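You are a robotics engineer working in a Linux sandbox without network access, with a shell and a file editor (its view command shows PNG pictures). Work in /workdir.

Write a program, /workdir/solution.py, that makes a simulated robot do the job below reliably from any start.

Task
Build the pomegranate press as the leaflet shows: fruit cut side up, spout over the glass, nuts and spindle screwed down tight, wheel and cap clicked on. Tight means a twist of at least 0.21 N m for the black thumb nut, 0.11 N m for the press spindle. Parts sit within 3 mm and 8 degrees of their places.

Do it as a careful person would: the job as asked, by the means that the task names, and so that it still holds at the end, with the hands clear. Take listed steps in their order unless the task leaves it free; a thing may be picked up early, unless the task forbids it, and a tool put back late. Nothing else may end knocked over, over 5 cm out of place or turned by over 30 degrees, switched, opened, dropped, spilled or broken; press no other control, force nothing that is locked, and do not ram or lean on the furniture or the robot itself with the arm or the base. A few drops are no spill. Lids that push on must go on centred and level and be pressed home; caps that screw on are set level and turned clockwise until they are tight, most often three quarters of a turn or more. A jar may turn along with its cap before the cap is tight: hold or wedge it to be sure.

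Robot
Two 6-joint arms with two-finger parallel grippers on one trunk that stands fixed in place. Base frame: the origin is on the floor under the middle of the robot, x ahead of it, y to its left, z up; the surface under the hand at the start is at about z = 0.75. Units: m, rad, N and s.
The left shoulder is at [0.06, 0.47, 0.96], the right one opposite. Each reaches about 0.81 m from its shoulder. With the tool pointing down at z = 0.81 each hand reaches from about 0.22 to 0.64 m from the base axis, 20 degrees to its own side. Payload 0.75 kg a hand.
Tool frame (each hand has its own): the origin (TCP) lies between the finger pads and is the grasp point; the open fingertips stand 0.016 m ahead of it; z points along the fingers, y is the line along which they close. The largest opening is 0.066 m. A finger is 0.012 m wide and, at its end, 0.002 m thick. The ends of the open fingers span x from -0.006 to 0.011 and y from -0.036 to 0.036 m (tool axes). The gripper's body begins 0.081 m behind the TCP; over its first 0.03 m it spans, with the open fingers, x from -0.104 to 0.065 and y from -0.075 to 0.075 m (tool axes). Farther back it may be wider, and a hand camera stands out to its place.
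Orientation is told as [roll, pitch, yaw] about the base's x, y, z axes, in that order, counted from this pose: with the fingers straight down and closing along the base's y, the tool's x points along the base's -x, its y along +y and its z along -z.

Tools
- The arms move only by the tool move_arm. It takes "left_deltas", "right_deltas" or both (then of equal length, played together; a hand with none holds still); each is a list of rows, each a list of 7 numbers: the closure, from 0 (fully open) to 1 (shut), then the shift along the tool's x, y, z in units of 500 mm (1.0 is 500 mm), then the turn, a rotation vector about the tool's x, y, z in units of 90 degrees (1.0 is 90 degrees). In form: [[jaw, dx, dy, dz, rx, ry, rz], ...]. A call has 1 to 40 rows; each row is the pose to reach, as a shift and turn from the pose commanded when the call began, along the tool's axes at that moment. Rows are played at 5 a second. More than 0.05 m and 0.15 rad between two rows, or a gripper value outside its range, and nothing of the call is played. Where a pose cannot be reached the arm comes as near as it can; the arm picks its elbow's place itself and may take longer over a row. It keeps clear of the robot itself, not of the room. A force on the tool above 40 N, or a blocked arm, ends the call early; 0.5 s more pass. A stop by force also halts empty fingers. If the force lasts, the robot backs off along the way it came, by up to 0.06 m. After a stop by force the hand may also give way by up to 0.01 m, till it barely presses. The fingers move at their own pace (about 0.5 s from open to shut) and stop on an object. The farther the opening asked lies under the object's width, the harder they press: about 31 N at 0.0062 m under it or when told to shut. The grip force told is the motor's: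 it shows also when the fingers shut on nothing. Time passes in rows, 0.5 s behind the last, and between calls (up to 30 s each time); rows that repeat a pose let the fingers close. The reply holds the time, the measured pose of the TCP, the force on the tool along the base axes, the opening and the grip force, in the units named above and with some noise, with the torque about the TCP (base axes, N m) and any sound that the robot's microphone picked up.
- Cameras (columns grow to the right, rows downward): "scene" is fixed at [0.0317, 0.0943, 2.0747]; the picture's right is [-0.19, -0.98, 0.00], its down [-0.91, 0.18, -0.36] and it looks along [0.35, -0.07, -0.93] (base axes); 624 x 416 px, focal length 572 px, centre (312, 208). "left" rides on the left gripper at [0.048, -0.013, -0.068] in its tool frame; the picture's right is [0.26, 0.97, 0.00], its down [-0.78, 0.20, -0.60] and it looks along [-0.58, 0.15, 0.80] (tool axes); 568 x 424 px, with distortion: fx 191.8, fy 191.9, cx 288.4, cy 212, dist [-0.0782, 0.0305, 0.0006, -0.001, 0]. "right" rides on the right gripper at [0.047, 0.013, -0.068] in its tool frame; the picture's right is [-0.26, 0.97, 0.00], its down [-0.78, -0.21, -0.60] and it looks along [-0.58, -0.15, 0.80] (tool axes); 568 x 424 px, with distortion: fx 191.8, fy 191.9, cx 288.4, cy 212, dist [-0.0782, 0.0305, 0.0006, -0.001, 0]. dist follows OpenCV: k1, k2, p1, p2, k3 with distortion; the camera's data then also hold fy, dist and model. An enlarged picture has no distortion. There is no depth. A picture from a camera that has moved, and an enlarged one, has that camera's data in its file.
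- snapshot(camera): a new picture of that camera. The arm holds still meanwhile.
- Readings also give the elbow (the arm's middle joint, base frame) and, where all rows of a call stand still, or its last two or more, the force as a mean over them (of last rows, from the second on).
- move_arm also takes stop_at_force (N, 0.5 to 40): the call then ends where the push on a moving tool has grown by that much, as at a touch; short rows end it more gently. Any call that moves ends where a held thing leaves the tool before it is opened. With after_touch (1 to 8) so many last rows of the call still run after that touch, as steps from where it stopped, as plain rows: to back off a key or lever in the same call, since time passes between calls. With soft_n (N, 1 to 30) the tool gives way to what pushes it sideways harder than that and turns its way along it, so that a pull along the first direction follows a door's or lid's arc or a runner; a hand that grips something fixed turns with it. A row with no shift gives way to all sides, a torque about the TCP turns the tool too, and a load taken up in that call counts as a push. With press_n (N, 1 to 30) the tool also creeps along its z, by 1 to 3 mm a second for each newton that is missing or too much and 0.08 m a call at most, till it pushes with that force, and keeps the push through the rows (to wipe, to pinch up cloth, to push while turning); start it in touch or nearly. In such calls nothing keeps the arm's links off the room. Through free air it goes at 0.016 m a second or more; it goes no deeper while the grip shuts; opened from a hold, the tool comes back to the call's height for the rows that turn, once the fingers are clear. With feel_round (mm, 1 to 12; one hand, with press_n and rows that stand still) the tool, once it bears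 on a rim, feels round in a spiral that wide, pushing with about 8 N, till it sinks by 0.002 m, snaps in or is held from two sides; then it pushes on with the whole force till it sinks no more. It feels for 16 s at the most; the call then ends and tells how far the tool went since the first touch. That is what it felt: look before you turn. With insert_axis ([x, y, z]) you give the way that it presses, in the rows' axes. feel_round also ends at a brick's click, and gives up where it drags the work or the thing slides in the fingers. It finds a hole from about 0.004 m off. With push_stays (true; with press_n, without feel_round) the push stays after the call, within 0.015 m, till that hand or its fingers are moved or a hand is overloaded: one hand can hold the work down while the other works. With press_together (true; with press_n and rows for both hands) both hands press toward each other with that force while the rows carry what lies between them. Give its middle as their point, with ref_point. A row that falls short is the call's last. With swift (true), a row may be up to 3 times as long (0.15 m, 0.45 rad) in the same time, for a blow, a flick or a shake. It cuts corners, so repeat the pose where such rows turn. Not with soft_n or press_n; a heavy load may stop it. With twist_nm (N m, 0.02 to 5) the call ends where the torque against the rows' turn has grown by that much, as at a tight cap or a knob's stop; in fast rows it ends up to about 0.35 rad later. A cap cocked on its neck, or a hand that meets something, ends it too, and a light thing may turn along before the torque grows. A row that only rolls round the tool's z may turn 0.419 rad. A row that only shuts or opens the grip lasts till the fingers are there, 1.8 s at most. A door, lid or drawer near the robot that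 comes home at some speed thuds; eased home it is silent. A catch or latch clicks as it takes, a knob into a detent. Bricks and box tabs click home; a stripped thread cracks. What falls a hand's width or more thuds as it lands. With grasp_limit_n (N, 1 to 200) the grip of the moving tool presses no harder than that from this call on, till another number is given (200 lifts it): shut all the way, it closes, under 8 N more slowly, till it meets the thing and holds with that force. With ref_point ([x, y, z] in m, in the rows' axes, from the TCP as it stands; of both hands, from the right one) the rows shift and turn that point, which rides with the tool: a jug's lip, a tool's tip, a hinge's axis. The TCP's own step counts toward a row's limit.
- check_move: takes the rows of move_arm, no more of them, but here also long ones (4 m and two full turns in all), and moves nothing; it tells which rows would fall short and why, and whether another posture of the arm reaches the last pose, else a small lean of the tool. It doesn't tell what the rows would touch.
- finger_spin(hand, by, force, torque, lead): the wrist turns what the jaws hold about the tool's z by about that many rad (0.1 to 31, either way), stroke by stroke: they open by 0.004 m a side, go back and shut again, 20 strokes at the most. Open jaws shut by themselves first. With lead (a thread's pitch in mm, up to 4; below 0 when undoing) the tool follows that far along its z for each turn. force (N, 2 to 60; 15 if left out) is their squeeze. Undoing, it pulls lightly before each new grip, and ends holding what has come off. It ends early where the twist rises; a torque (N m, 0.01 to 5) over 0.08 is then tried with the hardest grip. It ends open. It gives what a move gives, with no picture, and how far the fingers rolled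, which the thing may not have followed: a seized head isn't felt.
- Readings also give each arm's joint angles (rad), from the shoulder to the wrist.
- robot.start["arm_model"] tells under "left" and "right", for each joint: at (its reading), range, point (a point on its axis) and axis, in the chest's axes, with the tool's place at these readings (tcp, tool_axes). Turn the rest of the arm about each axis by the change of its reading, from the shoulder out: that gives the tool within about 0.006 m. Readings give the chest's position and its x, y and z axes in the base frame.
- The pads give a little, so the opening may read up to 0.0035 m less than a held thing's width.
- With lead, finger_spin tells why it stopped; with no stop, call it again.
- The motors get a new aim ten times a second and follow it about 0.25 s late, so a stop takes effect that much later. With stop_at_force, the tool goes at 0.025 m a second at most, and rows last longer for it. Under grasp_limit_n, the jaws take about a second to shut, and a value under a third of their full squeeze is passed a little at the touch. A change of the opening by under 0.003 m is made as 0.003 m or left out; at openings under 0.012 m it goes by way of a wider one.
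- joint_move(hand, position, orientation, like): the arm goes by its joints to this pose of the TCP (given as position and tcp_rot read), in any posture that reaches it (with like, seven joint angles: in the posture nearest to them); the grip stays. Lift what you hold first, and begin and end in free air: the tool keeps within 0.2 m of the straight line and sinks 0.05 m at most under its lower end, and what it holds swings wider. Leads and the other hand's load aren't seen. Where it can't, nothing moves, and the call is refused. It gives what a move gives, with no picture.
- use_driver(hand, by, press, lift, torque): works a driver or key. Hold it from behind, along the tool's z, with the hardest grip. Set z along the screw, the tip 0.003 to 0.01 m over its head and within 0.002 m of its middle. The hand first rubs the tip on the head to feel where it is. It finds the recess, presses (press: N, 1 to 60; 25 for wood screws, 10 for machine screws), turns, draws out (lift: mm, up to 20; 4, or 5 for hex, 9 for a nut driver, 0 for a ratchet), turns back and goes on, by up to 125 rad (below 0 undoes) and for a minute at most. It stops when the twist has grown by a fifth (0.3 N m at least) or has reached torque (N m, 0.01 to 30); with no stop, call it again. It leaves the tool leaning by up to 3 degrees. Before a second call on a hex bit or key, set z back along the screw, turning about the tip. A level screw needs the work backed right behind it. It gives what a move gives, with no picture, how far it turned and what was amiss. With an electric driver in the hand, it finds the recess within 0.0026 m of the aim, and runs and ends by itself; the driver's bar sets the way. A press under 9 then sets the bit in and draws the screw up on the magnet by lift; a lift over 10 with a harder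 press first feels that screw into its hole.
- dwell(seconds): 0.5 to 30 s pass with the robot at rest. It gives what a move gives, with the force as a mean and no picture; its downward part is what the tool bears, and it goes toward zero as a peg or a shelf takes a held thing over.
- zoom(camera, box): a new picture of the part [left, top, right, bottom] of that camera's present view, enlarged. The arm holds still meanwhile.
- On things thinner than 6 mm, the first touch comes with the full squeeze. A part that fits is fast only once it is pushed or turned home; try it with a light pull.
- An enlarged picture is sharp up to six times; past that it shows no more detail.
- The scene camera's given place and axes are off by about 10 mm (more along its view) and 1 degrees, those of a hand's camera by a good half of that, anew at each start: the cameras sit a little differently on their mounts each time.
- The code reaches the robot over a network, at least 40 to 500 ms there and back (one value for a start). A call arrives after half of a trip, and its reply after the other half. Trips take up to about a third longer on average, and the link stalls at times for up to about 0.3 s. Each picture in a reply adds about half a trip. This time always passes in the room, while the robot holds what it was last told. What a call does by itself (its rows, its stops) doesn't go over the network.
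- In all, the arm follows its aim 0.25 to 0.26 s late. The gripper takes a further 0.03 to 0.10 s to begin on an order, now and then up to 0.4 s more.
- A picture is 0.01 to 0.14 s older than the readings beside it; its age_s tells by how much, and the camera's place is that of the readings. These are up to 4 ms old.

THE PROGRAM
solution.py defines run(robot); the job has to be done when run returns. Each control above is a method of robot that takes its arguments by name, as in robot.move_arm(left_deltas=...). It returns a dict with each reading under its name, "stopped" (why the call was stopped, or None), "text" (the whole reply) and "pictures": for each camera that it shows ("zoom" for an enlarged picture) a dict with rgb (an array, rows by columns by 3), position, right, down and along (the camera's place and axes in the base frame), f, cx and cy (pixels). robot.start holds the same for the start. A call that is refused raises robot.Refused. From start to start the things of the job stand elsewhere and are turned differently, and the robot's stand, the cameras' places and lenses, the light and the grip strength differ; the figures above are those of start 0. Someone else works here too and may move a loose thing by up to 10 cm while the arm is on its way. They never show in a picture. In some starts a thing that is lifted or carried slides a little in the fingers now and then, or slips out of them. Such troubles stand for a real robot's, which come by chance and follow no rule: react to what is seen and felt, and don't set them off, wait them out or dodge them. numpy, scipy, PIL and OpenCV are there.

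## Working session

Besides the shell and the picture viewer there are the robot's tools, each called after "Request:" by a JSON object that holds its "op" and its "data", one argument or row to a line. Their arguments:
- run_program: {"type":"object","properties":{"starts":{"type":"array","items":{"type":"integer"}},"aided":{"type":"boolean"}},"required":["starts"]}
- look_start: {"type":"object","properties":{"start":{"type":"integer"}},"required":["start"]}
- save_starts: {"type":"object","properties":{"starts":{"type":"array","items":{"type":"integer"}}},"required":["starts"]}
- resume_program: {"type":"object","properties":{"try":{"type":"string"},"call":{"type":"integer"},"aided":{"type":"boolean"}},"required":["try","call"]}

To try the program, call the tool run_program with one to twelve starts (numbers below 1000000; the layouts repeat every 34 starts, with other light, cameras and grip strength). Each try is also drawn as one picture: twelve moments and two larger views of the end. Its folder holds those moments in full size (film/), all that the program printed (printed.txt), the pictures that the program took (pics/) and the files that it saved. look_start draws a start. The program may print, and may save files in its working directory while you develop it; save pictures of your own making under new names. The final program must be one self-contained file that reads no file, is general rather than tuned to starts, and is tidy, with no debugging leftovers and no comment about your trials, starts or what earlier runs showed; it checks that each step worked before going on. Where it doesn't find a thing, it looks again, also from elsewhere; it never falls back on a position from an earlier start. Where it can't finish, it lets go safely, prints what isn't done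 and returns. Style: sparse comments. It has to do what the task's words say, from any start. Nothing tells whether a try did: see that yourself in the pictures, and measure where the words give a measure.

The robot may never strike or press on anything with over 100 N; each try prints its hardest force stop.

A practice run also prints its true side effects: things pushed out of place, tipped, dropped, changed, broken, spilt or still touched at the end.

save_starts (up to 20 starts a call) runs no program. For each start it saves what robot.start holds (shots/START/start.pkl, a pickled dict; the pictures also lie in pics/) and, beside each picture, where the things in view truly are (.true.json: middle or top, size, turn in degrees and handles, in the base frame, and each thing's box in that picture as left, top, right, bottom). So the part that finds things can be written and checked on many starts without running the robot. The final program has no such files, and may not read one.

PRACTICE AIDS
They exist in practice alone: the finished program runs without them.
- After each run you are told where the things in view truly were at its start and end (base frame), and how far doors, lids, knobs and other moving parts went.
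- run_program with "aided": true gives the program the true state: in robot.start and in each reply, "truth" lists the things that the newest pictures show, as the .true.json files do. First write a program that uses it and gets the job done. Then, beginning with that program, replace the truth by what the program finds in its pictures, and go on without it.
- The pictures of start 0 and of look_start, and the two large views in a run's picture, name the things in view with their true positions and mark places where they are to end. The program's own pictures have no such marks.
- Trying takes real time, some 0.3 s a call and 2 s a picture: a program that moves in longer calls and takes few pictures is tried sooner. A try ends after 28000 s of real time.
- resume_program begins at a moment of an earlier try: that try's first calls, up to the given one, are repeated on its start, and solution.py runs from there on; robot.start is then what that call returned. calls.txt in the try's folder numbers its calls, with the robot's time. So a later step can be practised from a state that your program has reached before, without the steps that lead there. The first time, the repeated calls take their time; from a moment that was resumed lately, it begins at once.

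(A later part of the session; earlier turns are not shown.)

```bash
cd /workdir && cat src/d_vision.py src/g_survey.py
```

```text
# ---------------------------------------------------------------- fitting shapes to pictures

class View:
    """An undistorted picture, the pose of its camera and the colour gradients in it."""

    def __init__(self, picture, T):
        self.rgb, self.T, self.f = np.asarray(picture["rgb"])[..., :3], T, picture["f"]
        self.centre = np.array([picture["cx"], picture["cy"]]) - 0.5
        self.size = np.array(self.rgb.shape[1::-1])
        self.smooth = cv2.GaussianBlur(self.rgb.astype(np.float32), (0, 0), 1.0)
        self.gx, self.gy = gradients(self.smooth)
        self.grain = max(1.0, 2.5 * float(np.median(np.sqrt((self.gx ** 2 + self.gy ** 2).sum(2)))))
        self.maps = {}

    @property
    def eye(self):
        return self.T[:3, 3]

    def pixels(self, points):
        local = apply(inv(self.T), points)
        return local[..., :2] / np.maximum(local[..., 2:], 1e-3) * self.f + self.centre

    def steeliness(self, blur):
        """For each pixel: 1 on bright metal, -1 on warm colours like the table's, 0 on dark grey."""
        r, g, b = np.moveaxis(np.log(cv2.GaussianBlur(self.smooth, (0, 0), blur) + 4), 2, 0)
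        wood = (r - b > 0.35) & (r - g < 0.5)
        warmth, light = (np.median((r - b)[wood]), np.median(g[wood])) if wood.mean() > 0.02 else (0.7, np.median(g))
        grey = np.clip((warmth - r + b - 0.1) / 0.4, 0, 1)
        return np.float32(grey * np.clip((g - light + 0.9) / 0.4, 0, 1) - 1 + grey)

    def ray(self, pixel):
        return unit(self.T[:3, :3] @ np.r_[(pixel - self.centre) / self.f, 1])

    def inside(self, pixels, margin=3):
        return ((pixels >= margin) & (pixels < self.size - 1 - margin)).all(-1)

    def linearise(self, points, tangents):
        """Pixels, edge normals, and how far each edge moves along its normal when its point moves."""
        local = apply(inv(self.T), points)
        slope = local[:, :2] / local[:, 2:]
        along = tangents @ self.T[:3, :3]
        along = unit(along[:, :2] - slope * along[:, 2:])
        normals = np.c_[-along[:, 1], along[:, 0]]
        gain = np.c_[normals, -(normals * slope).sum(1)] * self.f / local[:, 2:]
        return slope * self.f + self.centre, normals, gain @ self.T[:3, :3].T

    def nearest_edges(self, pixels, normals, width):
        """Distance along each normal to the likeliest edge, and how well that edge supports the point."""
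        steps = np.arange(-int(2.5 * width) - 2, int(2.5 * width) + 3)
        along = np.c_[normals[:, 1], -normals[:, 0]]
        gx = gy = 0
        for slide in (-2, 0, 2):
            at = ((pixels + slide * along)[:, None] + steps[:, None] * normals[:, None]).astype(np.float32)
            gx = gx + cv2.remap(self.gx, at, None, cv2.INTER_LINEAR) / 3
            gy = gy + cv2.remap(self.gy, at, None, cv2.INTER_LINEAR) / 3
        nx, ny = normals[:, 0, None, None], normals[:, 1, None, None]
        across, askew = norm(gx * nx + gy * ny), norm(gx * ny - gy * nx)[:, 1:-1]
        before, peak, after = across[:, :-2], across[:, 1:-1], across[:, 2:]
        place = steps[1:-1] + np.clip(0.5 * (after - before) / np.maximum(2 * peak - before - after, 1e-6), -1, 1)
        support = peak ** 2 / (peak ** 2 + self.grain ** 2 + (3 * askew) ** 2) * ((peak >= before) & (peak > after))
        support *= np.exp(-0.5 * (place / width) ** 2)
        best = np.arange(len(pixels)), support.argmax(1)
        return place[best], support[best]

    def edge_maps(self, shrink):
        """For each of twelve directions, how much each pixel of the shrunk picture lies on such an edge."""
        if shrink not in self.maps:
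            small = cv2.resize(self.smooth, None, fx=1 / shrink, fy=1 / shrink, interpolation=cv2.INTER_AREA)
            self.maps[shrink] = oriented_edges(small)
        return self.maps[shrink]


def gradients(image):
    return cv2.Sobel(image, cv2.CV_32F, 1, 0, scale=0.125), cv2.Sobel(image, cv2.CV_32F, 0, 1, scale=0.125)


def oriented_edges(image):
    gx, gy = gradients(image)
    xx, yy, xy = (gx * gx).sum(2), (gy * gy).sum(2), (gx * gy).sum(2)
    grain = max(1.0, 9 * float(np.median(xx + yy)))
    maps = []
    for a in np.arange(12) * math.pi / 12:
        c, s = math.cos(a), math.sin(a)
        across = np.maximum(c * c * xx + s * s * yy + 2 * c * s * xy, 0)
        crest = across / (cv2.dilate(across, np.ones((3, 3))) + 1e-6)
        strength = across / (across + grain + 6 * np.maximum(xx + yy - across, 0)) * np.sqrt(crest)
        maps.append(strength - 0.6 * cv2.blur(strength, (9, 9)))
    return maps


def outline(view, shape, T, blockers=(), spacing=7.0, margin=3):
    """The points of a shape's edges that the view shows, and their tangents, in the shape's frame."""
    eye = apply(inv(T), view.eye)
    depth = max((apply(T, shape.middle) - view.eye) @ view.T[:3, 2], 0.04)
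    points, tangents = shape.edges(eye, spacing * depth / view.f)
    outer = apply(T, points)
    keep = view.inside(view.pixels(outer), margin) & ((outer - view.eye) @ view.T[:3, 2] > 0.02)
    keep &= np.abs((unit(points - eye) * tangents).sum(1)) < 0.96
    points, tangents = points[keep], tangents[keep]
    for other, pose in [(shape, T), *blockers]:
        keep = ~other.hides(apply(inv(pose) @ T, points), apply(inv(pose), view.eye))
        points, tangents = points[keep], tangents[keep]
    return points, tangents


class Fit:
    """A pose, the share of its outline found in the pictures, and what the pictures tell about it."""

    def __init__(self, T, score=0.0, count=0, info=np.zeros((6, 6)), pull=np.zeros(6), surprise=0.0):
        self.T, self.score, self.count, self.info, self.pull, self.surprise = T, score, count, info, pull, surprise

    @property
    def merit(self):
        return self.score - 0.002 * self.surprise


def refine(sights, shape, prior, doubt, T, widths=(4, 3, 2, 2, 1.3, 1, 1)):
    """Pulls a shape's pose onto the edges in the sights, which are pairs of a view and what may block it."""
    u = np.linalg.lstsq(doubt, offset(prior, T), rcond=1e-6)[0]
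    for k, width in enumerate(widths):
        T = nudged(prior, doubt @ u)
        if k % 4 == 0:
            outlines = [outline(view, shape, T, blockers) for view, blockers in sights]
        info, pull, supports = np.zeros((6, 6)), np.zeros(6), []
        for (view, _), (points, tangents) in zip(sights, outlines):
            if len(points) < 8:
                continue
            outer = apply(T, points)
            pixels, normals, gain = view.linearise(outer, tangents @ T[:3, :3].T)
            gap, support = view.nearest_edges(pixels, normals, width)
            J = np.c_[gain, np.cross(outer - T[:3, 3], gain)]
            weight = support / max(1.0, support.sum() / 40) / (0.7 * width) ** 2
            info += J.T @ (J * weight[:, None])
            pull += J.T @ (gap * weight)
            supports.append(support)
        if not supports:
            return Fit(T)
        step = np.linalg.solve(doubt.T @ info @ doubt + np.eye(len(u)), doubt.T @ pull - u)
        u = u + step
    supports = np.concatenate(supports)
    return Fit(nudged(prior, doubt @ u), supports.mean(), len(supports), info, pull - info @ doubt @ step, u @ u)


def guesses(view, blockers, shape, prior, doubt, count):
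    """Slides the outline over the picture, for a spread of poses, and returns the poses that match best."""
    points, tangents = outline(view, shape, prior, blockers, 10)
    if len(points) < 8:
        return []
    outer = apply(prior, points)
    base = view.pixels(outer)
    flow = np.stack([view.pixels(apply(nudged(prior, d * 0.01), points)) - base for d in doubt.T], -1) * 100
    slide = flow.mean(0)
    warp = (flow - slide).reshape(-1, flow.shape[2])
    _, sizes, modes = np.linalg.svd(warp / math.sqrt(len(points)), full_matrices=False)
    reach = 3 * norm(slide).max()
    shrink = int(np.clip(max(reach / 25, sizes[0] / 2), 2, 4))
    span = int(min(reach, 260) / shrink) + 2
    maps = [cv2.copyMakeBorder(m, *[2 * span] * 4, cv2.BORDER_CONSTANT, value=0.1) for m in view.edge_maps(shrink)]
    counts = np.minimum((2.2 * sizes[:3] / (1.3 * shrink)).astype(int), (6, 2, 1)[:len(sizes)])
    grid = np.stack(np.mgrid[-span:span + 1, -span:span + 1][::-1], -1) * shrink
    steer = slide.T @ np.linalg.inv(slide @ slide.T + np.eye(2))
    found = []
    for index in itertools.product(*[range(-n, n + 1) for n in counts]):
        u = (np.array(index) * 2.2 / (counts + 0.5)) @ modes[:len(counts)]
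        u = u - steer @ (slide @ u)
        T = nudged(prior, doubt @ u)
        pixels, normals, _ = view.linearise(apply(T, points), tangents @ T[:3, :3].T)
        pixels = np.clip(pixels, -shrink * (span - 1), view.size + shrink * (span - 3))
        bins = np.round(np.arctan2(normals[:, 1], normals[:, 0]) / math.pi * 12).astype(int) % 12
        total = np.zeros(grid.shape[:2], np.float32)
        for (x, y), b in zip(np.round((pixels + 0.5) / shrink - 0.5).astype(int) + span, bins):
            total += maps[b][y:y + 2 * span + 1, x:x + 2 * span + 1]
        trials = u + grid @ steer.T
        total = total / len(points) - 0.002 * (trials ** 2).sum(-1)
        peaks = np.argwhere(total == maximum_filter(total, 5))
        for y, x in peaks[np.argsort(-total[tuple(peaks.T)])[:count]]:
            found.append((total[y, x], nudged(prior, doubt @ trials[y, x])))
    return [T for _, T in sorted(found, key=lambda item: -item[0])[:count]]


def locate(sights, shape, prior, doubt, count=4):
    """Finds a shape near its prior pose; doubt is the square root of that pose's covariance."""
    starts = [prior] + [T for view, blockers in sights for T in guesses(view, blockers, shape, prior, doubt, count)]
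    best = max((refine(sights, shape, prior, doubt, T) for T in starts), key=lambda fit: fit.merit)
    return refine(sights, shape, prior, doubt, best.T, (1.5, 1, 1))


def lying(point, yaw, slope, kind):
    """The pose of a long thing whose grip is at the point, its top end toward yaw and raised by the slope."""
    return frame(point, rz(yaw) @ ry(math.pi / 2 - slope)) @ frame((0, 0, -kind.at))


def match_metal(sights, kind, centre, sigma, rounds=9):
    """Lays a turned metal thing's silhouette on images of steeliness. Its place is: grip point, yaw and slope."""
    inner, outer = [], []
    for *_, radius, _, low, high in kind.room:
        for z in np.arange(low + MM, high, 2 * MM):
            inner += [(z, u * (radius - 2 * MM)) for u in np.linspace(-1, 1, int(radius / MM / 2.5) + 1)]
            outer += [(z, side * (radius + 1.5 * MM)) for side in (-1, 1)]
        outer += [(z, side * (radius - 4 * MM)) for z in (low - 2.5 * MM, high + 2.5 * MM) for side in (-1, 1)] * 2
    along, across = np.array(inner + outer).T - [[kind.at], [0]]
    weights = np.r_[np.full(len(inner), 0.5 / len(inner)), np.full(len(outer), -0.5 / len(outer))]
    random, mean, cover = np.random.default_rng(0), np.array(centre, float), np.diag(np.square(sigma))
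    for _ in range(rounds):
        trials = random.multivariate_normal(mean, cover, 1500)
        yaw, slope = trials[:, 3:].T
        axis = np.c_[np.cos(yaw) * np.cos(slope), np.sin(yaw) * np.cos(slope), np.sin(slope)]
        scores = 0
        for view, image in sights:
            side = unit(np.cross(axis, trials[:, :3] - view.eye))
            pixels = view.pixels(trials[:, None, :3] + along[:, None] * axis[:, None] + across[:, None] * side[:, None])
            scores = scores + cv2.remap(image, np.float32(pixels), None, cv2.INTER_LINEAR) @ weights / len(sights)
        best = np.argsort(0.004 * np.square((trials - centre) / sigma).sum(1) - scores)[:40]
        if np.ptp(trials[best, 3]) > 2:
            best = best[abs(wrap(trials[best, 3] - trials[best[0], 3])) < 0.6]
            trials[best, 3] = trials[best[0], 3] + wrap(trials[best, 3] - trials[best[0], 3])
        mean = trials[best].mean(0)
        scatter = trials[best] - mean
        cover = 1.5 * scatter.T @ scatter / len(best) + 0.05 * cover
    return Fit(lying(mean[:3], *mean[3:], kind), float(scores[best[0]]))


# ---------------------------------------------------------------- finding the things from above

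AREA = np.array([(x, y, z) for x in (0.22, 0.85) for y in (-0.5, 0.64) for z in (TABLE, TABLE + 0.06)])


def overview(robot, camera, points=AREA, detail=0.9 * MM):
    """One large picture of the scene camera, pieced together from enlarged ones."""
    lens = camera.lens
    size, centre = np.array(lens["rgb"].shape[1::-1]), np.array([lens["cx"], lens["cy"]])
    local = apply(inv(camera.camera(None)[0]), points)
    pixels = np.clip(local[:, :2] / local[:, 2:] * lens["f"] + centre, 0, size)
    tile = size // np.clip(round(local[:, 2].mean() / lens["f"] / detail), 2, 6)
    low = np.minimum(pixels.min(0).astype(int), size - tile)
    high = np.maximum(pixels.max(0).astype(int), low + tile)
    scale = size[0] / tile[0]
    whole = np.zeros((*((high - low) * scale).astype(int)[::-1], 3), np.uint8)
    steps = [np.linspace(a, b - t, math.ceil((b - a) / t)).astype(int) for a, b, t in zip(low, high, tile)]
    for corner in itertools.product(*steps):
        part = robot.zoom(camera="scene", box=[int(v) for v in (*corner, *(corner + tile))])["pictures"]["zoom"]
        gain = scale * lens["f"] / part["f"]
        shift = (centre - low) * scale - 0.5 - gain * (np.array([part["cx"], part["cy"]]) - 0.5)
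        cv2.warpAffine(np.ascontiguousarray(part["rgb"][..., :3]), np.c_[np.eye(2) * gain, shift], whole.shape[1::-1],
                       whole, borderMode=cv2.BORDER_TRANSPARENT)
    cx, cy = (centre - low) * scale
    return View({"rgb": whole, "f": lens["f"] * scale, "cx": cx, "cy": cy}, camera.camera(None)[0])


class TopView:
    """A picture laid flat on the table, a millimetre to the pixel; rows run along x, columns along y."""

    def __init__(self, view):
        self.view, self.origin = view, AREA.min(0) - (0.03, 0.03, 0)
        self.size = ((np.ptp(AREA, axis=0)[1::-1] + 0.09) / MM).astype(int)
        lens = np.array([[view.f, 0, view.centre[0]], [0, view.f, view.centre[1]], [0, 0, 1]])
        self.H = np.linalg.inv(lens @ inv(view.T)[:3] @ np.c_[[0, MM, 0, 0], [MM, 0, 0, 0], [*self.origin, 1]])
        self.rgb = self.flatten(view.smooth)
        shown = cv2.warpPerspective(np.ones(view.size[::-1], np.uint8), self.H, self.size) > 0
        r, g, b = np.moveaxis(np.log(self.rgb + 4), 2, 0)
        middle = shown & (g > np.percentile(g[shown], 80) - 0.8)
        middle[:100] = middle[450:] = False
        warmth, blush = (v - np.median(v[middle]) for v in (r - b, r - g))
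        wood = shown & (abs(warmth) < 0.22) & (abs(blush) < 0.12) & (g > np.median(g[middle]) - 0.8)
        light = cv2.blur(g * wood, (121, 121)) / np.maximum(cv2.blur(wood * np.float32(1), (121, 121)), 1e-3)
        grey = warmth < -0.35
        self.colours = {"wood": wood, "grey": grey, "red": (blush > 0.4) & (warmth > 0), "any": shown,
                        "black": grey & (g < light - 0.15), "white": grey & (g > light + 0.2),
                        "steel": grey & (g > light - 0.7), "clear": (abs(warmth + 0.28) < 0.14) & (abs(blush + 0.14) < 0.08),
                        "brass": (warmth > 0.1) & (blush < 0.1), "seeds": cv2.dilate(np.uint8(blush > 0.25), np.ones((7, 7))) > 0}
        self.edges, self.glare = oriented_edges(self.rgb), self.rgb[..., 0] > 235
        contours = cv2.findContours(cv2.morphologyEx(np.uint8(wood), cv2.MORPH_OPEN, np.ones((9, 9))),
                                    cv2.RETR_EXTERNAL, cv2.CHAIN_APPROX_SIMPLE)[0]
        table = cv2.fillConvexPoly(np.zeros(wood.shape, np.uint8), cv2.convexHull(max(contours, key=cv2.contourArea)), 1)
        self.inland = cv2.distanceTransform(np.pad(table, 1), cv2.DIST_L2, 5)[1:-1, 1:-1] * MM
        self.leaflet = self.pale_sheet()

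    def pale_sheet(self):
        """The cells of the leaflet, the one large pale thing at the back of the table."""
        pale = np.uint8(self.colours["grey"] & ~self.colours["black"] & (self.inland > 0))
        pale = cv2.morphologyEx(cv2.morphologyEx(pale, cv2.MORPH_CLOSE, np.ones((5, 5))), cv2.MORPH_OPEN, np.ones((5, 15)))
        pale[:int((0.6 - self.origin[0]) / MM)] = 0
        contours = cv2.findContours(pale, cv2.RETR_EXTERNAL, cv2.CHAIN_APPROX_SIMPLE)[0]
        sheet = np.zeros_like(pale)
        for contour in contours:
            if cv2.contourArea(contour) > 2e4 and cv2.boundingRect(contour)[2] > 300:
                cv2.fillPoly(sheet, [contour], 1)
        sheet = cv2.morphologyEx(cv2.morphologyEx(sheet, cv2.MORPH_CLOSE, np.ones((3, 91))), cv2.MORPH_OPEN, np.ones((3, 101)))
        return cv2.dilate(sheet, np.ones((7, 15))) > 0

    def flatten(self, image):
        return cv2.warpPerspective(image, self.H, self.size, borderMode=cv2.BORDER_REPLICATE)

    def point(self, cell, height=0.0):
        """The point at this height over the table that is seen at a cell."""
        ground = self.origin + np.r_[cell, 0] * MM
        return ground + (self.view.eye - ground) * height / (self.view.eye[2] - TABLE)

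    def cells(self, points):
        eye = self.view.eye
        ground = eye + (points - eye) * (eye[2] - TABLE) / (eye[2] - points[..., 2:])
        return (ground - self.origin)[..., :2] / MM

    def at_height(self, image, height):
        """Moves what an image shows at this height (mm) to the cells that lie right under it."""
        a, b = (self.cells(self.origin + np.array([k, k, height]) * MM)[::-1] for k in (0, 1))
        return cv2.warpAffine(image, np.c_[np.diag(b - a), a], self.size, flags=cv2.INTER_LINEAR | cv2.WARP_INVERSE_MAP)

    def gain(self, height):
        return 1 / (1 - height * MM / (self.view.eye[2] - TABLE))

    def circles(self, radius, height):
        """For each cell, how well a level circle of this radius and height (mm) stands over it."""
        total = 0
        for k in range(48):
            dx, dy = heading(k * math.tau / 48)[:2] * radius * self.gain(height)
            total = total + np.roll(self.edges[(k + 1) // 2 % 12], (-round(dy), -round(dx)), (0, 1))
        return self.at_height(total / 48, height)

    def share(self, colour, inner, outer, height):
        """For each cell, the share of a level ring over it that has this colour."""
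        n = int(outer * self.gain(height)) + 1
        radius = np.hypot(*np.mgrid[-n:n + 1, -n:n + 1]) / self.gain(height)
        kernel = np.float32((radius >= inner) & (radius <= outer))
        return self.at_height(cv2.filter2D(np.float32(self.colours[colour]), -1, kernel / kernel.sum()), height)

    def likeness(self, name):
        rims, colour, *ring = LOOKS[name]
        return np.mean([self.circles(*rim) for rim in rims], 0) * np.minimum(0.15 + 1.2 * self.share(colour, *ring), 1)

    def peaks(self, image, count):
        image = image * (self.inland > 0) * ~self.leaflet
        found = np.argwhere((image == maximum_filter(image, 15)) & (image > 0.3 * image.max()))
        return [(image[tuple(cell)], self.point(cell)) for cell in found[np.argsort(-image[tuple(found.T)])[:count]]]

    def cover(self, things, margin=3):
        """The cells at which these things are seen."""
        mask = np.zeros(self.size[::-1], np.uint8)
        for thing in things:
            for skin in thing.kind.skins:
                cv2.fillConvexPoly(mask, cv2.convexHull(np.int32(self.cells(apply(thing.T, skin))[:, ::-1])), 1)
        return cv2.dilate(mask, np.ones((2 * margin + 1,) * 2)) > 0

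    def patches(self, mask, gaps=3, specks=5):
        """Middle cell, long and short side, direction and area of each patch of a mask, the largest first."""
        mask = cv2.morphologyEx(mask.astype(np.uint8), cv2.MORPH_CLOSE, np.ones((gaps, gaps)))
        mask = cv2.morphologyEx(mask, cv2.MORPH_OPEN, np.ones((specks, specks)))
        found = []
        for contour in cv2.findContours(mask, cv2.RETR_EXTERNAL, cv2.CHAIN_APPROX_SIMPLE)[0]:
            corners = cv2.boxPoints(cv2.minAreaRect(contour))[:, ::-1]
            short, long = sorted((corners[1] - corners[0], corners[2] - corners[1]), key=norm)
            found.append((corners.mean(0), norm(long) * MM, norm(short) * MM, math.atan2(long[1], long[0]),
                          cv2.contourArea(contour) * MM ** 2))
        return sorted(found, key=lambda patch: -patch[4])

    def fit(self, shape, T, others=(), shift=2.0, turn=0.0):
        doubt = spread([shift, shift, 1.5], [0.1, 0.1, turn + 0.01])
        return refine([(self.view, [(t.kind.shape, t.T) for t in others])], shape, T, doubt, T, (3, 2, 1.5, 1, 1))


class Ground:
    """Tells how far points lie inside the table's edge, and how far from anything but bare table."""

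    def __init__(self, top):
        bare = cv2.morphologyEx(np.uint8(top.colours["wood"] | top.glare), cv2.MORPH_CLOSE, np.ones((5, 5))) | (top.inland < 4 * MM)
        self.origin = top.origin
        self.maps = np.dstack([top.inland, cv2.distanceTransform(bare, cv2.DIST_L2, 5) * MM])[::2, ::2].copy()

    def __call__(self, points):
        cells = np.clip((points - self.origin)[:, :2] / (2 * MM), 0, np.array(self.maps.shape[:2]) - 1).astype(int)
        return self.maps[cells[:, 0], cells[:, 1]].T


# Rims (radius, height) of each round thing; then its colour and the ring (radii, height) that has this colour.
LOOKS = {
    "pan": ([(46, 19.5), (43.2, 19.5)], "steel", 8, 36, 4),
    "basket": ([(34, 49.5), (30.6, 49.5)], "steel", 31, 33.5, 50),
    "disc": ([(29, 8.5)], "white", 7, 27, 9),
    "fruit": ([(28.1, 26.2)], "seeds", 8, 22, 26),
    "wheel": ([(29.3, 13), (29.3, 5), (4.5, 19)], "black", 8, 26, 13),
    "plate": ([(29, 5), (29, 0), (9, 29.5)], "black", 0, 26, 6),
    "strainer": ([(24.6, 21.5), (16.4, 16)], "steel", 0, 24, 18),
    "nut": ([(16, 15.5), (4.5, 15.5)], "black", 6, 14, 16),
    "cap": ([(10.5, 11.9), (10.4, 0)], "red", 0, 8, 12),
    "glass": ([(19.8, 41.5), (20, 0), (17, 7.3)], "clear", 0, 15, 20),
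    "washer": ([(12, 3.5), (4.6, 3.5)], "brass", 6, 11, 4),
    "column": ([(9.5, 139.5), (4.6, 139.5)], "steel", 5, 9, 140),
    "bush": ([(13, 25.5), (6.6, 25.5)], "red", 15, 30, 14),
}


def find_base(top):
    fits = []
    for cell, long, short, direction, _ in top.patches(top.colours["red"]):
        if 0.12 < short and long < 0.4:
            for yaw in direction + np.arange(4) * math.pi / 2:
                prior = frame(top.point(cell, 0.02) - 0.02 * UP, rz(yaw)) @ frame((0, 0.025, 0))
                doubt = np.c_[spread([12, 12, 0], [0, 0, 5])[:, [0, 1, 5]],
                              np.r_[unit(prior[:3, 3] - top.view.eye) * 0.02, 0, 0, 0], spread(0, 0.7)[:, 3:5]]
                fits.append(locate([(top.view, ())], BASE, prior, doubt))
    best = max(fits, key=lambda fit: fit.merit, default=None)
    return best if best and best.score > 0.3 else None


def find_rack(top):
    """Finds the rack by the washers, the tops of the columns and the holder on it."""
    marks = [(top.circles(12, 21.5), RACK_SEATS["washer"]), (top.circles(13, 33.5) + top.circles(6.8, 34), [HOLDER]),
             ((top.circles(9.5, 149.5) + top.circles(4.5, 149.5)) / 2, RACK_SEATS["column"])]
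    marks = [(cv2.dilate(image, np.ones((2, 2)), anchor=(0, 0))[::2, ::2], seats) for image, seats in marks]
    options = []
    for yaw in np.arange(0, 360, 1.5) * DEG:
        total = sum(np.roll(image, -np.round(rz(yaw)[:2] @ seat / 2).astype(int), (0, 1)) for image, seats in marks for seat in seats)
        options.append((total.max(), frame(top.point(2 * np.array(np.unravel_index(total.argmax(), total.shape))), rz(yaw))))
    fits = [top.fit(LOADED_RACK, T, turn=1.5) for _, T in sorted(options, key=lambda option: -option[0])[:6]]
    return max(fits, key=lambda fit: fit.score)


def turned_to(top, point, colour, marks):
    """The upright pose at a point that lays the most of these marks (mm) on a colour."""
    poses = [frame(point, rz(yaw)) for yaw in np.arange(0, 360, 2) * DEG]
    cells = [np.clip(top.cells(apply(T, np.array(marks) * MM)), 0, top.size[::-1] - 1).astype(int) for T in poses]
    hits = np.array([top.colours[colour][tuple(c.T)].mean() for c in cells])
    hits = sum(np.roll(hits, k) for k in range(-2, 3)) / 5
    return poses[hits.argmax()], hits.max()


def find_standing(top, name, others, count=6):
    """Upright poses at which a thing of this name may stand, with a rating of each."""
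    kind, found = KINDS[name], []
    shown = top.at_height(np.float32(~top.cover([t for t in others if t.name != "rack"], 0)), kind.top / MM / 2)
    for likeness, point in top.peaks(top.likeness("bush" if name == "crossbar" else name) * shown, count):
        T, backing = frame(point), 1.0
        if name == "crossbar":
            T, backing = turned_to(top, point, "red", [(s * x, y, 14) for s in (-1, 1) for x in (25, 40, 55, 84) for y in (-10, 10)])
        elif name == "pan":
            T, _ = turned_to(top, point, "grey", [(x, -y, 10) for y in range(52, 80, 4) for x in (-6, 0, 6)])
        fit = top.fit(kind.shape, T, others, turn=2.0 if kind.symmetry else 0.0)
        found.append((backing * math.sqrt(max(likeness, 0) * fit.score), level(fit.T)))
    return found


def find_lying(top, name, others):
    """The best match of a long metal thing that lies where none of the others is."""
    kind, image = KINDS[name], top.view.steeliness(0.7)
    for thing in others:
        for skin in thing.kind.skins if thing.name != "rack" else ():
            cv2.fillConvexPoly(image, cv2.convexHull(np.int32(top.view.pixels(apply(thing.T, skin)))), -0.5)
    flat = top.flatten(np.maximum(image, 0))
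    spots = cv2.blur(flat, (15, 15)) - 2 * cv2.blur(flat, (75, 75))
    fits = []
    for _, point in top.peaks(top.at_height(spots, 15), 4):
        for yaw in np.arange(4) * math.pi / 2:
            centre = [*point[:2], TABLE + kind.width / 2 + 2 * MM, yaw, 5 * DEG]
            fits.append(match_metal([(top.view, image)], kind, centre, [9 * MM, 9 * MM, 2 * MM, 0.6, 5 * DEG], 6))
    return max(fits, key=lambda fit: fit.score, default=Fit(frame()))


def survey(top, wanted, known):
    """Finds things like the wanted ones, the plainest first, apart from each other and from the known ones."""
    found, names = [], [thing.name for thing in wanted]
    options = [(rating, name, T) for name in sorted(set(names) & {*LOOKS, "crossbar"}) for rating, T in find_standing(top, name, known)]

    def familiar(name, T):
        return any(t.name == name and t.T is not None and norm(offset(t.T, T)[:2]) < 7 * MM for t in wanted)

    for rating, name, T in sorted(options, key=lambda option: -option[0] - 0.1 * familiar(*option[1:])):
        thing = Thing(name, T)
        others = np.vstack([t.obstacles() for t in known + found])
        free = distances(apply(T, thing.kind.skin * (0.7, 0.7, 0) + (0, 0, 0.008)), others).min() > 0
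        if rating > (0.18 if name == "glass" else 0.3) and free and sum(t.name == name for t in found) < names.count(name):
            if not familiar(name, T):  #DBG
                log(f"found {name} {rating:.2f} {T[:2, 3] * 1e3}")  #DBG
            found.append(thing)
    for name in ("spindle", "column"):
        if sum(t.name == name for t in found) < names.count(name):
            fit = find_lying(top, name, known + found)
            if not familiar(name, fit.T):  #DBG
                log(f"found lying {name} {fit.score:.2f} {fit.T[:3, 3] * 1e3} tilt {tilt_of(fit.T) / DEG:.0f}")  #DBG
            found += [Thing(name, fit.T)] if fit.score > 0.48 else []
    return found


def find_clutter(top, things):
    """Obstacles for the leaflet, which leans back, and for whatever else is on the table."""
    rows = []
    if top.leaflet.any():
        x, y = top.origin[:2, None] + np.array(np.nonzero(top.leaflet)) * MM
        foot = y[x < x.min() + 0.04]
        rows += [[x.min() + 0.155 + 0.2 * h, (foot.min() + foot.max()) / 2, 0.15, np.ptp(foot) / 2, 0, 0, 0, TABLE + h + 0.1, 1, 0]
                 for h in (0, 0.1, 0.2)]
    plain = top.colours["wood"] | top.glare | top.cover(things, 6)
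    plain |= cv2.dilate(np.uint8(top.leaflet), np.ones((21, 61))) > 0
    strange = np.uint8(top.colours["any"] & (top.inland > 6 * MM) & ~plain)
    strange = cv2.morphologyEx(cv2.morphologyEx(strange, cv2.MORPH_CLOSE, np.ones((7, 7))), cv2.MORPH_OPEN, np.ones((11, 11)))
    for row in range(0, int((0.8 - top.origin[0]) / MM), 50):
        for y, x, width, length, _ in cv2.connectedComponentsWithStats(strange[row:row + 50])[2][1:]:
            middle = top.point((row + x + length / 2, y + width / 2))
            rows.append([*middle[:2], length * MM / 2, width * MM / 2, 0, 0, 0, TABLE + min(0.05, width * MM + 0.01), 1, 0])
    return np.array(rows).reshape(-1, 10)
```

```bash
cd /workdir && cat src/e_arm.py
```

```text
# ---------------------------------------------------------------- arms

TOOL_LENGTH = 0.1997
UPPER_ARM, FOREARM = np.array([0.06, 0.0, 0.3]), 0.3
JOINT_LOW = np.array([-3.0, -1.78, 0.1, -3.0, -1.8, -3.0])
JOINT_HIGH = np.array([3.0, 1.2, 3.05, 3.0, 2.16, 3.0])
DEAD_BAND = np.array([2.5, 5.2, 5.4, 1.8, 2.6, 1.5]) * 1e-3
FULL_OPENING = 0.066
DOWN = np.diag([-1.0, 1.0, -1.0])


def camera_pose(picture):
    u, _, v = np.linalg.svd(np.stack([picture["right"], picture["down"], picture["along"]], 1))
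    return frame(picture["position"], u @ v)


class Chain:
    """The geometry of one arm, with the errors of its joint readings and of its camera's mount."""

    def __init__(self, side, start):
        self.side, self.sign = side, 1 if side == "right" else -1
        self.shoulder = np.array([0.06, -0.47 * self.sign, 0.96])
        self.nominal_mount = inv(self.read_pose(start)) @ camera_pose(start["pictures"][side])
        self.guess = np.r_[np.zeros(7), -3e-3, np.zeros(8)]
        self.errors = self.guess.copy()
        self.doubt = np.diag(np.r_[np.array([25, 15, 20, 45, 35, 35, 0.5, 3, 7, 5]) * 1e-3, np.zeros(6)])
        self.doubt[10:, 10:] = spread([4, 4, 10], 0.5, self.nominal_mount[:3, :3])

    def read_pose(self, reply):
        turn = Rotation.from_euler("xyz", reply[self.side + "_tcp_rot"]).as_matrix()
        return frame(reply[self.side + "_position"], turn @ DOWN)

    def links(self, q):
        """The tool's pose, and a point on each joint's axis and that axis."""
        s = self.sign
        waist = rz(s * q[0])
        upper = waist @ ry(q[1])
        fore = upper @ ry(q[2])
        roll = fore @ rz(s * q[3])
        pitch = roll @ ry(q[4])
        elbow = self.shoulder + upper @ UPPER_ARM
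        wrist = elbow + fore[:, 2] * FOREARM
        points = np.array([self.shoulder, self.shoulder, elbow, wrist, wrist, wrist])
        axes = np.array([s * UP, waist[:, 1], waist[:, 1], s * fore[:, 2], roll[:, 1], s * pitch[:, 2]])
        return frame(wrist + pitch[:, 2] * TOOL_LENGTH, pitch @ rz(s * q[5])), points, axes

    def joints(self, T, near=None):
        w = T[:3, 3] - T[:3, 2] * TOOL_LENGTH - self.shoulder
        upper, crank = norm(UPPER_ARM), math.atan2(UPPER_ARM[0], UPPER_ARM[2])
        cosine = (w @ w - upper ** 2 - FOREARM ** 2) / (2 * upper * FOREARM)
        if abs(cosine) > 1:
            return None
        bend, azimuth = math.acos(cosine), math.atan2(w[1], w[0])
        lift = math.atan2(math.hypot(w[0], w[1]), w[2]) - math.atan2(FOREARM * math.sin(bend), upper + FOREARM * cosine)
        M = (rz(azimuth) @ ry(lift + bend)).T @ T[:3, :3]
        roll, spin = math.atan2(M[1, 2], M[0, 2]), math.atan2(M[2, 1], -M[2, 0])
        pitch = math.acos(min(1.0, max(-1.0, M[2, 2])))
        if abs(wrap(roll - (0 if near is None else self.sign * near[3]))) > (2.2 if near is None else math.pi / 2):
            roll, pitch, spin = wrap(roll + math.pi), -pitch, wrap(spin + math.pi)
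        return np.array([self.sign * azimuth, lift - crank, bend + crank, self.sign * roll, pitch, self.sign * spin])

    def loads(self, q):
        """The torque of the arm's own weight on the four joints that sag."""
        T, points, axes = self.links(q)
        masses = np.array([0.35 * points[1] + 0.65 * points[2], (points[2] + points[3]) / 2,
                           points[3] + 0.07 * T[:3, 2] - 0.015 * T[:3, 0]])
        borne = np.array([[0.8, 0.8, 0.9], [0, 0.8, 0.9], [0, 0, 0.9], [0, 0, 0.9]])
        arms = borne @ masses - borne.sum(1)[:, None] * points[1:5]
        return 9.81 * (arms[:, 0] * axes[1:5, 1] - arms[:, 1] * axes[1:5, 0])

    def misreading(self, q):
        error = self.errors[:6].copy()
        error[1:5] += self.errors[6:10] * self.loads(q)
        return error

    @property
    def mount(self):
        return nudged(self.nominal_mount, self.errors[10:])

    def tool(self, q):
        """Where the tool truly is at these joint readings."""
        return self.links(q + self.misreading(q))[0]

    def readings(self, T, near=None):
        """The joint readings that put the tool truly at T, or None beyond reach."""
        q = self.joints(T, near)
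        if q is None:
            return None
        q = q - self.misreading(q - self.errors[:6])
        bent = q[2] > math.atan2(UPPER_ARM[0], UPPER_ARM[2]) + 0.17
        return q if bent and (q > JOINT_LOW).all() and (q < JOINT_HIGH).all() else None

    def camera(self, q):
        """The camera's true pose, and how it moves with each of the errors."""
        T, points, axes = self.links(q + self.misreading(q))
        C = T @ self.mount
        J = np.r_[np.cross(axes, C[:3, 3] - points).T, axes.T]
        return C, np.c_[J, J[:, 1:5] * self.loads(q), np.kron(np.eye(2), T[:3, :3])]


class FixedCamera:
    def __init__(self, picture):
        self.lens, self.nominal = picture, camera_pose(picture)
        self.guess, self.errors = np.zeros(6), np.zeros(6)
        self.doubt = spread([10, 10, 25], 1.0, self.nominal[:3, :3])

    def camera(self, _):
        return nudged(self.nominal, self.errors), np.eye(6)


class Calibration:
    """Fits the errors of both arms and all three cameras to sightings of the base and of the fingers."""

    def __init__(self, devices):
        self.devices, self.sightings, self.places = devices, [], []
        ends = np.cumsum([len(d.guess) for d in devices])
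        self.slots = {d: slice(end - len(d.guess), end) for d, end in zip(devices, ends)}
        self.size = ends[-1]
        self.covariance = None

    def new_place(self, T):
        self.places.append(level(T))
        self.solve()

    def chain_of(self, device, q, place):
        """The camera's pose, the target's pose, and how the target as seen strays from it with each unknown."""
        C, motion = device.camera(q)
        J = np.zeros((6, self.size + 6 * len(self.places)))
        if place is None:
            target, motion = C @ inv(device.mount), motion * (np.arange(motion.shape[1]) >= 10)
        else:
            target = self.places[place]
            J[:, self.size + 6 * place:self.size + 6 * place + 6] = -np.eye(6)
        J[:, self.slots[device]] = lever(C[:3, 3], target[:3, 3]) @ motion
        return C, target, J

    def doubt(self, device, q, place):
        C, target, J = self.chain_of(device, q, place)
        slack = lever(C[:3, 3], target[:3, 3]) @ spread(0.5, 0.15)
        return root(J @ self.covariance @ J.T + slack @ slack.T)

    def add(self, device, q, place, view, fit):
        M = lever(view.eye, fit.T[:3, 3])
        floor = M @ (spread(0.25, 0.05) if place is not None else spread(0.15, 0.1))
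        if isinstance(device, FixedCamera):
            floor = spread(0.3, 0.05)
        info = fit.info @ np.linalg.inv(np.eye(6) + floor @ floor.T @ fit.info)
        weight = root((info + info.T) / 2).T @ np.kron(np.eye(2), view.T[:3, :3])
        self.sightings.append((device, q, place, inv(view.T) @ fit.T, weight))
        self.solve()

    def weed(self):
        self.sightings = [s for s, misfit in zip(self.sightings, self.misfits) if misfit < 5]
        self.solve()

    def solve(self):
        n = self.size + 6 * len(self.places)
        flat = 1 / np.array([0.1, 0.1, 0.7 * MM, 0.03 * DEG, 0.03 * DEG, 0.5]) ** 2
        for step in range(6):
            H, g = np.zeros((n, n)), np.zeros(n)
            for device, slot in self.slots.items():
                H[slot, slot] = np.linalg.inv(device.doubt @ device.doubt.T)
                g[slot] = H[slot, slot] @ (device.guess - device.errors)
            for k, T in enumerate(self.places):
                slot = slice(self.size + 6 * k, self.size + 6 * k + 6)
                H[slot, slot] = np.diag(flat)
                g[slot] = flat * offset(T, level(T))
            self.misfits = []
            for device, q, place, seen, weight in self.sightings:
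                C, target, J = self.chain_of(device, q, place)
                W = weight @ np.kron(np.eye(2), C[:3, :3].T)
                r, J = W @ offset(target, C @ seen), W @ J
                trust = 1 / (1 + r @ r / 25) if step > 1 else 1.0
                H += trust * J.T @ J
                g -= trust * J.T @ r
                self.misfits.append(norm(r))
            self.covariance = np.linalg.inv(H)
            change = self.covariance @ g
            for device, slot in self.slots.items():
                device.errors = device.errors + change[slot]
            self.places = [nudged(T, d) for T, d in zip(self.places, change[self.size:].reshape(-1, 6))]


class Arm(Chain):
    """Moves one arm by wanted joint readings, leading each joint by the dead band of its friction."""

    def __init__(self, robot, side):
        super().__init__(side, robot.start)
        self.robot, self.lens = robot, robot.start["pictures"][side]
        self.lag, self.jaw = np.zeros(6), 0.0
        self.held, self.as_taken, self.gripped, self.clicked = None, None, 0.0, False
        self.read(robot.start)

    def read(self, reply):
        near = np.delete(np.array(reply[self.side + "_joint angles"], float), 2)
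        q = self.joints(self.read_pose(reply), near)
        self.q = near if q is None or np.abs(q - near).max() > 0.1 else q
        self.opening = reply[self.side + "_grip_width"]
        self.force = np.array(reply[self.side + "_contact_force"])
        self.reply = reply
        self.clicked |= any(sound in reply["text"].partition("heard:")[2] for sound in ("snap", "click"))
        log(f"    {self.side} {self.T[:3, 3] * 1e3} w {self.opening * 1e3:.1f} F {self.force} {said(reply)}")  #DBG

    @property
    def T(self):
        return self.tool(self.q)

    def load(self):
        return None if self.held is None else apply(self.held.pose, self.held.kind.skin)

    def band(self, q):
        """How far each joint trails its aim for its friction, which grows with its load."""
        return DEAD_BAND + np.r_[0, np.abs(self.loads(q)[:2]) * (1.05e-3, 0.5e-3), 0, 0, 0]

    def rows(self, path):
        """The rows that take the arm through these joint readings, and the joint aim that they end on."""
        origin = inv(self.links(self.q + self.lag)[0])
        lead, last, rows = self.lag, self.q, []
        for q in path:
            band = self.band(q)
            lead = np.clip(lead, -band, band)
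            pace = np.minimum(np.abs(q - last) / 1.5e-3, 1 if norm(q - last) < 0.04 else 0.5)
            lead = lead + (band * np.sign(q - last) - lead) * pace
            T, last = origin @ self.links(q + lead)[0], q
            rows.append([self.jaw, *(T[:3, 3] / 0.5), *(rotvec(T[:3, :3]) / (math.pi / 2))])
        return rows, last + lead

    def took(self, reply, aim=None, free=False):
        self.read(reply)
        short = f"{self.side} hand out of reach" in reply["text"]
        self.lag = np.zeros(6) if aim is None or short or reply["stopped"] else aim - self.q
        if self.held and (self.opening < 0.5 * self.gripped or "left the tool" in str(reply["stopped"])):
            thing, self.held = self.held, None
            thing.lose("has left the fingers")
        if aim is not None and not reply["stopped"] and (short or free):
            miss = offset(self.links(self.q)[0], self.links(aim)[0])
            if norm(miss[:3]) > 0.035 or norm(miss[3:]) > 0.15:
                raise Trouble(f"the {self.side} arm has fallen short of its way")

    def relax(self, share=1.0, dragged=0):
        """A free joint trails its aim by its dead band if it was just dragged along, and never by more."""
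        band = self.band(self.q)
        self.lag += share * (np.where(dragged, dragged * band, np.clip(self.lag, -band, band)) - self.lag)

    def play(self, path, free=True, **options):
        while path:
            turn = np.cumsum(norm(np.diff([self.q] + path, axis=0)))
            count = max(1, min(40, int((turn < 2.2).sum())))
            part, path, before = path[:count], path[count:], self.q
            rows, aim = self.rows(part)
            self.took(self.robot.move_arm(**{self.side + "_deltas": rows}, **options), aim, free)
            if self.reply["stopped"]:
                if free and "stop_at_force" not in options:
                    raise Trouble(f"the {self.side} arm was stopped: {self.reply['stopped']}")
                return
            if free:
                went, least = (self.q - part[-6], 5e-3) if count > 5 else (self.q - before, 0.8e-3)
                way = np.sign(aim - part[-1])
                self.relax(min(0.25 + 1.5 * turn[count - 1], 1), way * (way * went > least))

    def paced(self, legs, speed):
        """One joint reading per row along the legs, easing in and out of each."""
        path = []
        for leg in legs:
            poses = [self.links(q)[0] for q in leg]
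            moves = np.array([offset(A, B) for A, B in zip(poses, poses[1:])])
            cost = np.max([norm(moves[:, :3]) / speed, norm(moves[:, 3:]) / 0.1, np.abs(np.diff(leg, axis=0)).max(1) / 0.14], 0)
            marks = np.r_[0, np.cumsum(cost + 1e-9)]
            if marks[-1] < 0.01:
                continue
            count = int(marks[-1] + 2.0)
            strides = np.minimum(1, 0.4 * np.minimum(np.arange(count) + 1, count - np.arange(count)))
            while strides.sum() < marks[-1]:
                strides = np.insert(strides, count // 2, 1)
            stops = np.cumsum(strides) / strides.sum() * marks[-1]
            path += list(np.array([np.interp(stops, marks, joint) for joint in np.transpose(leg)]).T)
        return path

    def follow(self, legs, speed=0.032, **options):
        path = self.paced(legs, speed)
        if path:
            self.play(path + path[-1:], **options)

    def leg(self, q, B, turns=0):
        """Joint readings from q to the pose B, the wrist going straight and the tool turning about the vertical."""
        A = self.tool(q)
        swing = yaw_of(B @ inv(A)) + turns * math.tau
        lean = rotvec(rz(-swing) @ B[:3, :3] @ A[:3, :3].T)
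        start, end = (T[:3, 3] - T[:3, 2] * TOOL_LENGTH for T in (A, B))
        count = int(max(norm(end - start) / 0.012, (abs(swing) + norm(lean)) / 0.07)) + 1
        path = [q]
        for s in np.arange(1, count + 1) / count:
            R = rz(s * swing) @ rot(s * lean) @ A[:3, :3]
            q = self.readings(frame(start + s * (end - start) + R[:, 2] * TOOL_LENGTH, R), q)
            if q is None or np.abs(q - path[-1]).max() > 0.45:
                return None
            path.append(q)
        return path

    def line(self, T, speed=0.02, **options):
        leg = self.leg(self.q, T)
        if leg is None:
            raise Trouble(f"the {self.side} arm cannot go there")
        self.follow([leg], speed, **options)

    def stray(self, T, point):
        """What is left to go to T, told at a point that rides with the tool."""
        now = self.T
        return np.r_[apply(T, point) - apply(now, point), rotvec(T[:3, :3] @ now[:3, :3].T)]

    def settle(self, T, point=(0, 0, 0.01), within=0.6 * MM, rise=0.0, slack=1.5 * MM, tries=5):
        """Closes in on T in small steps, coming down from `rise` above it, till the point is in place."""
        for step in range(tries):
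            gap = self.stray(T, point)
            if norm(gap[:2]) < within and abs(gap[2]) < slack and norm(gap[3:]) < 0.8 * DEG:
                break
            if gap[2] < -slack:
                gap[2] = min(gap[2] + max(0.0, rise - (step + 1) * 2 * MM), 0)
            elif gap[2] < slack:
                gap[2] = -0.3 * MM
            gap[3:] *= 0.6
            now = self.T
            q = self.readings(nudged(now, lever(apply(now, point), now[:3, 3]) @ gap), self.q)
            if q is None:
                break
            self.play([q, q])
        log(f"settle {step} {np.round(self.stray(T, point) / np.repeat([MM, DEG], 3), 1)}")  #DBG
        return norm(self.stray(T, point)[:2])

    def roll(self, angle, step, lead=0.0, **options):
        """Turns the tool about its own axis, advancing by `lead` a turn; tells how far the wrist has gone."""
        turns = np.linspace(0, angle, math.ceil(abs(angle) / step) + 1)
        rows = [[self.jaw, 0, 0, a / math.tau * lead / 0.5, 0, 0, a / (math.pi / 2)] for a in turns[1:]]
        before, aim = self.q[5], self.q + self.lag
        ahead = self.joints(self.links(aim)[0] @ frame((0, 0, angle / math.tau * lead)), aim)
        aim = np.r_[(aim if ahead is None else ahead)[:5], aim[5] + self.sign * angle]
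        self.took(self.robot.move_arm(**{self.side + "_deltas": rows}, **options), aim)
        return self.sign * (self.q[5] - before)

    def set_jaw(self, opening, force=None):
        self.jaw = float(np.clip(1 - opening / FULL_OPENING, 0, 1))
        options = {} if force is None else {"grasp_limit_n": force}
        self.read(self.robot.move_arm(**{self.side + "_deltas": [[self.jaw, 0, 0, 0, 0, 0, 0]] * (1 if force is None else 2)}, **options))

    def look(self, points, margin=1.15):
        """An enlarged picture of the hand's camera that takes in these points."""
        lens, size = self.lens, np.array(self.lens["rgb"].shape[1::-1])
        local = apply(inv(self.camera(self.q)[0]), points)
        slope = np.clip(local[:, :2] / np.maximum(local[:, 2:], 0.02), -1.3, 1.3)
        r2 = np.minimum((slope ** 2).sum(1, keepdims=True), 1.5)
        pixels = slope * (1 + lens["dist"][0] * r2 + lens["dist"][1] * r2 ** 2) * lens["f"] + (lens["cx"], lens["cy"])
        share = np.clip((np.ptp(pixels, axis=0) * margin / size).max(), 1 / 6, 0.75)
        corner = np.clip((pixels.min(0) + pixels.max(0) - share * size) / 2, 0, (1 - share) * size)
        window = [int(v) for v in (*corner, *(corner + share * size))]
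        for _ in range(3):
            before = self.links(self.q)[0]
            reply = self.robot.zoom(camera=self.side, box=window)
            picture = reply["pictures"]["zoom"]
            seen = camera_pose(picture) @ inv(self.nominal_mount)
            q = self.joints(seen, self.q)
            self.q = self.q if q is None else q
            if norm(offset(before, seen)[:3]) < 0.5 * MM:
                break
        return View(picture, self.camera(self.q)[0])

    def covers(self, points):
        """Which of these points, given in the tool's frame, lie in the picture of the hand's camera."""
        local = apply(inv(self.mount), points)
        return (np.abs(local[:, :2]) < (1.15, 0.95) * local[:, 2:]).all(1)

    def blockers(self):
        return [(fingers(self.opening, 1.5), self.T)]
```

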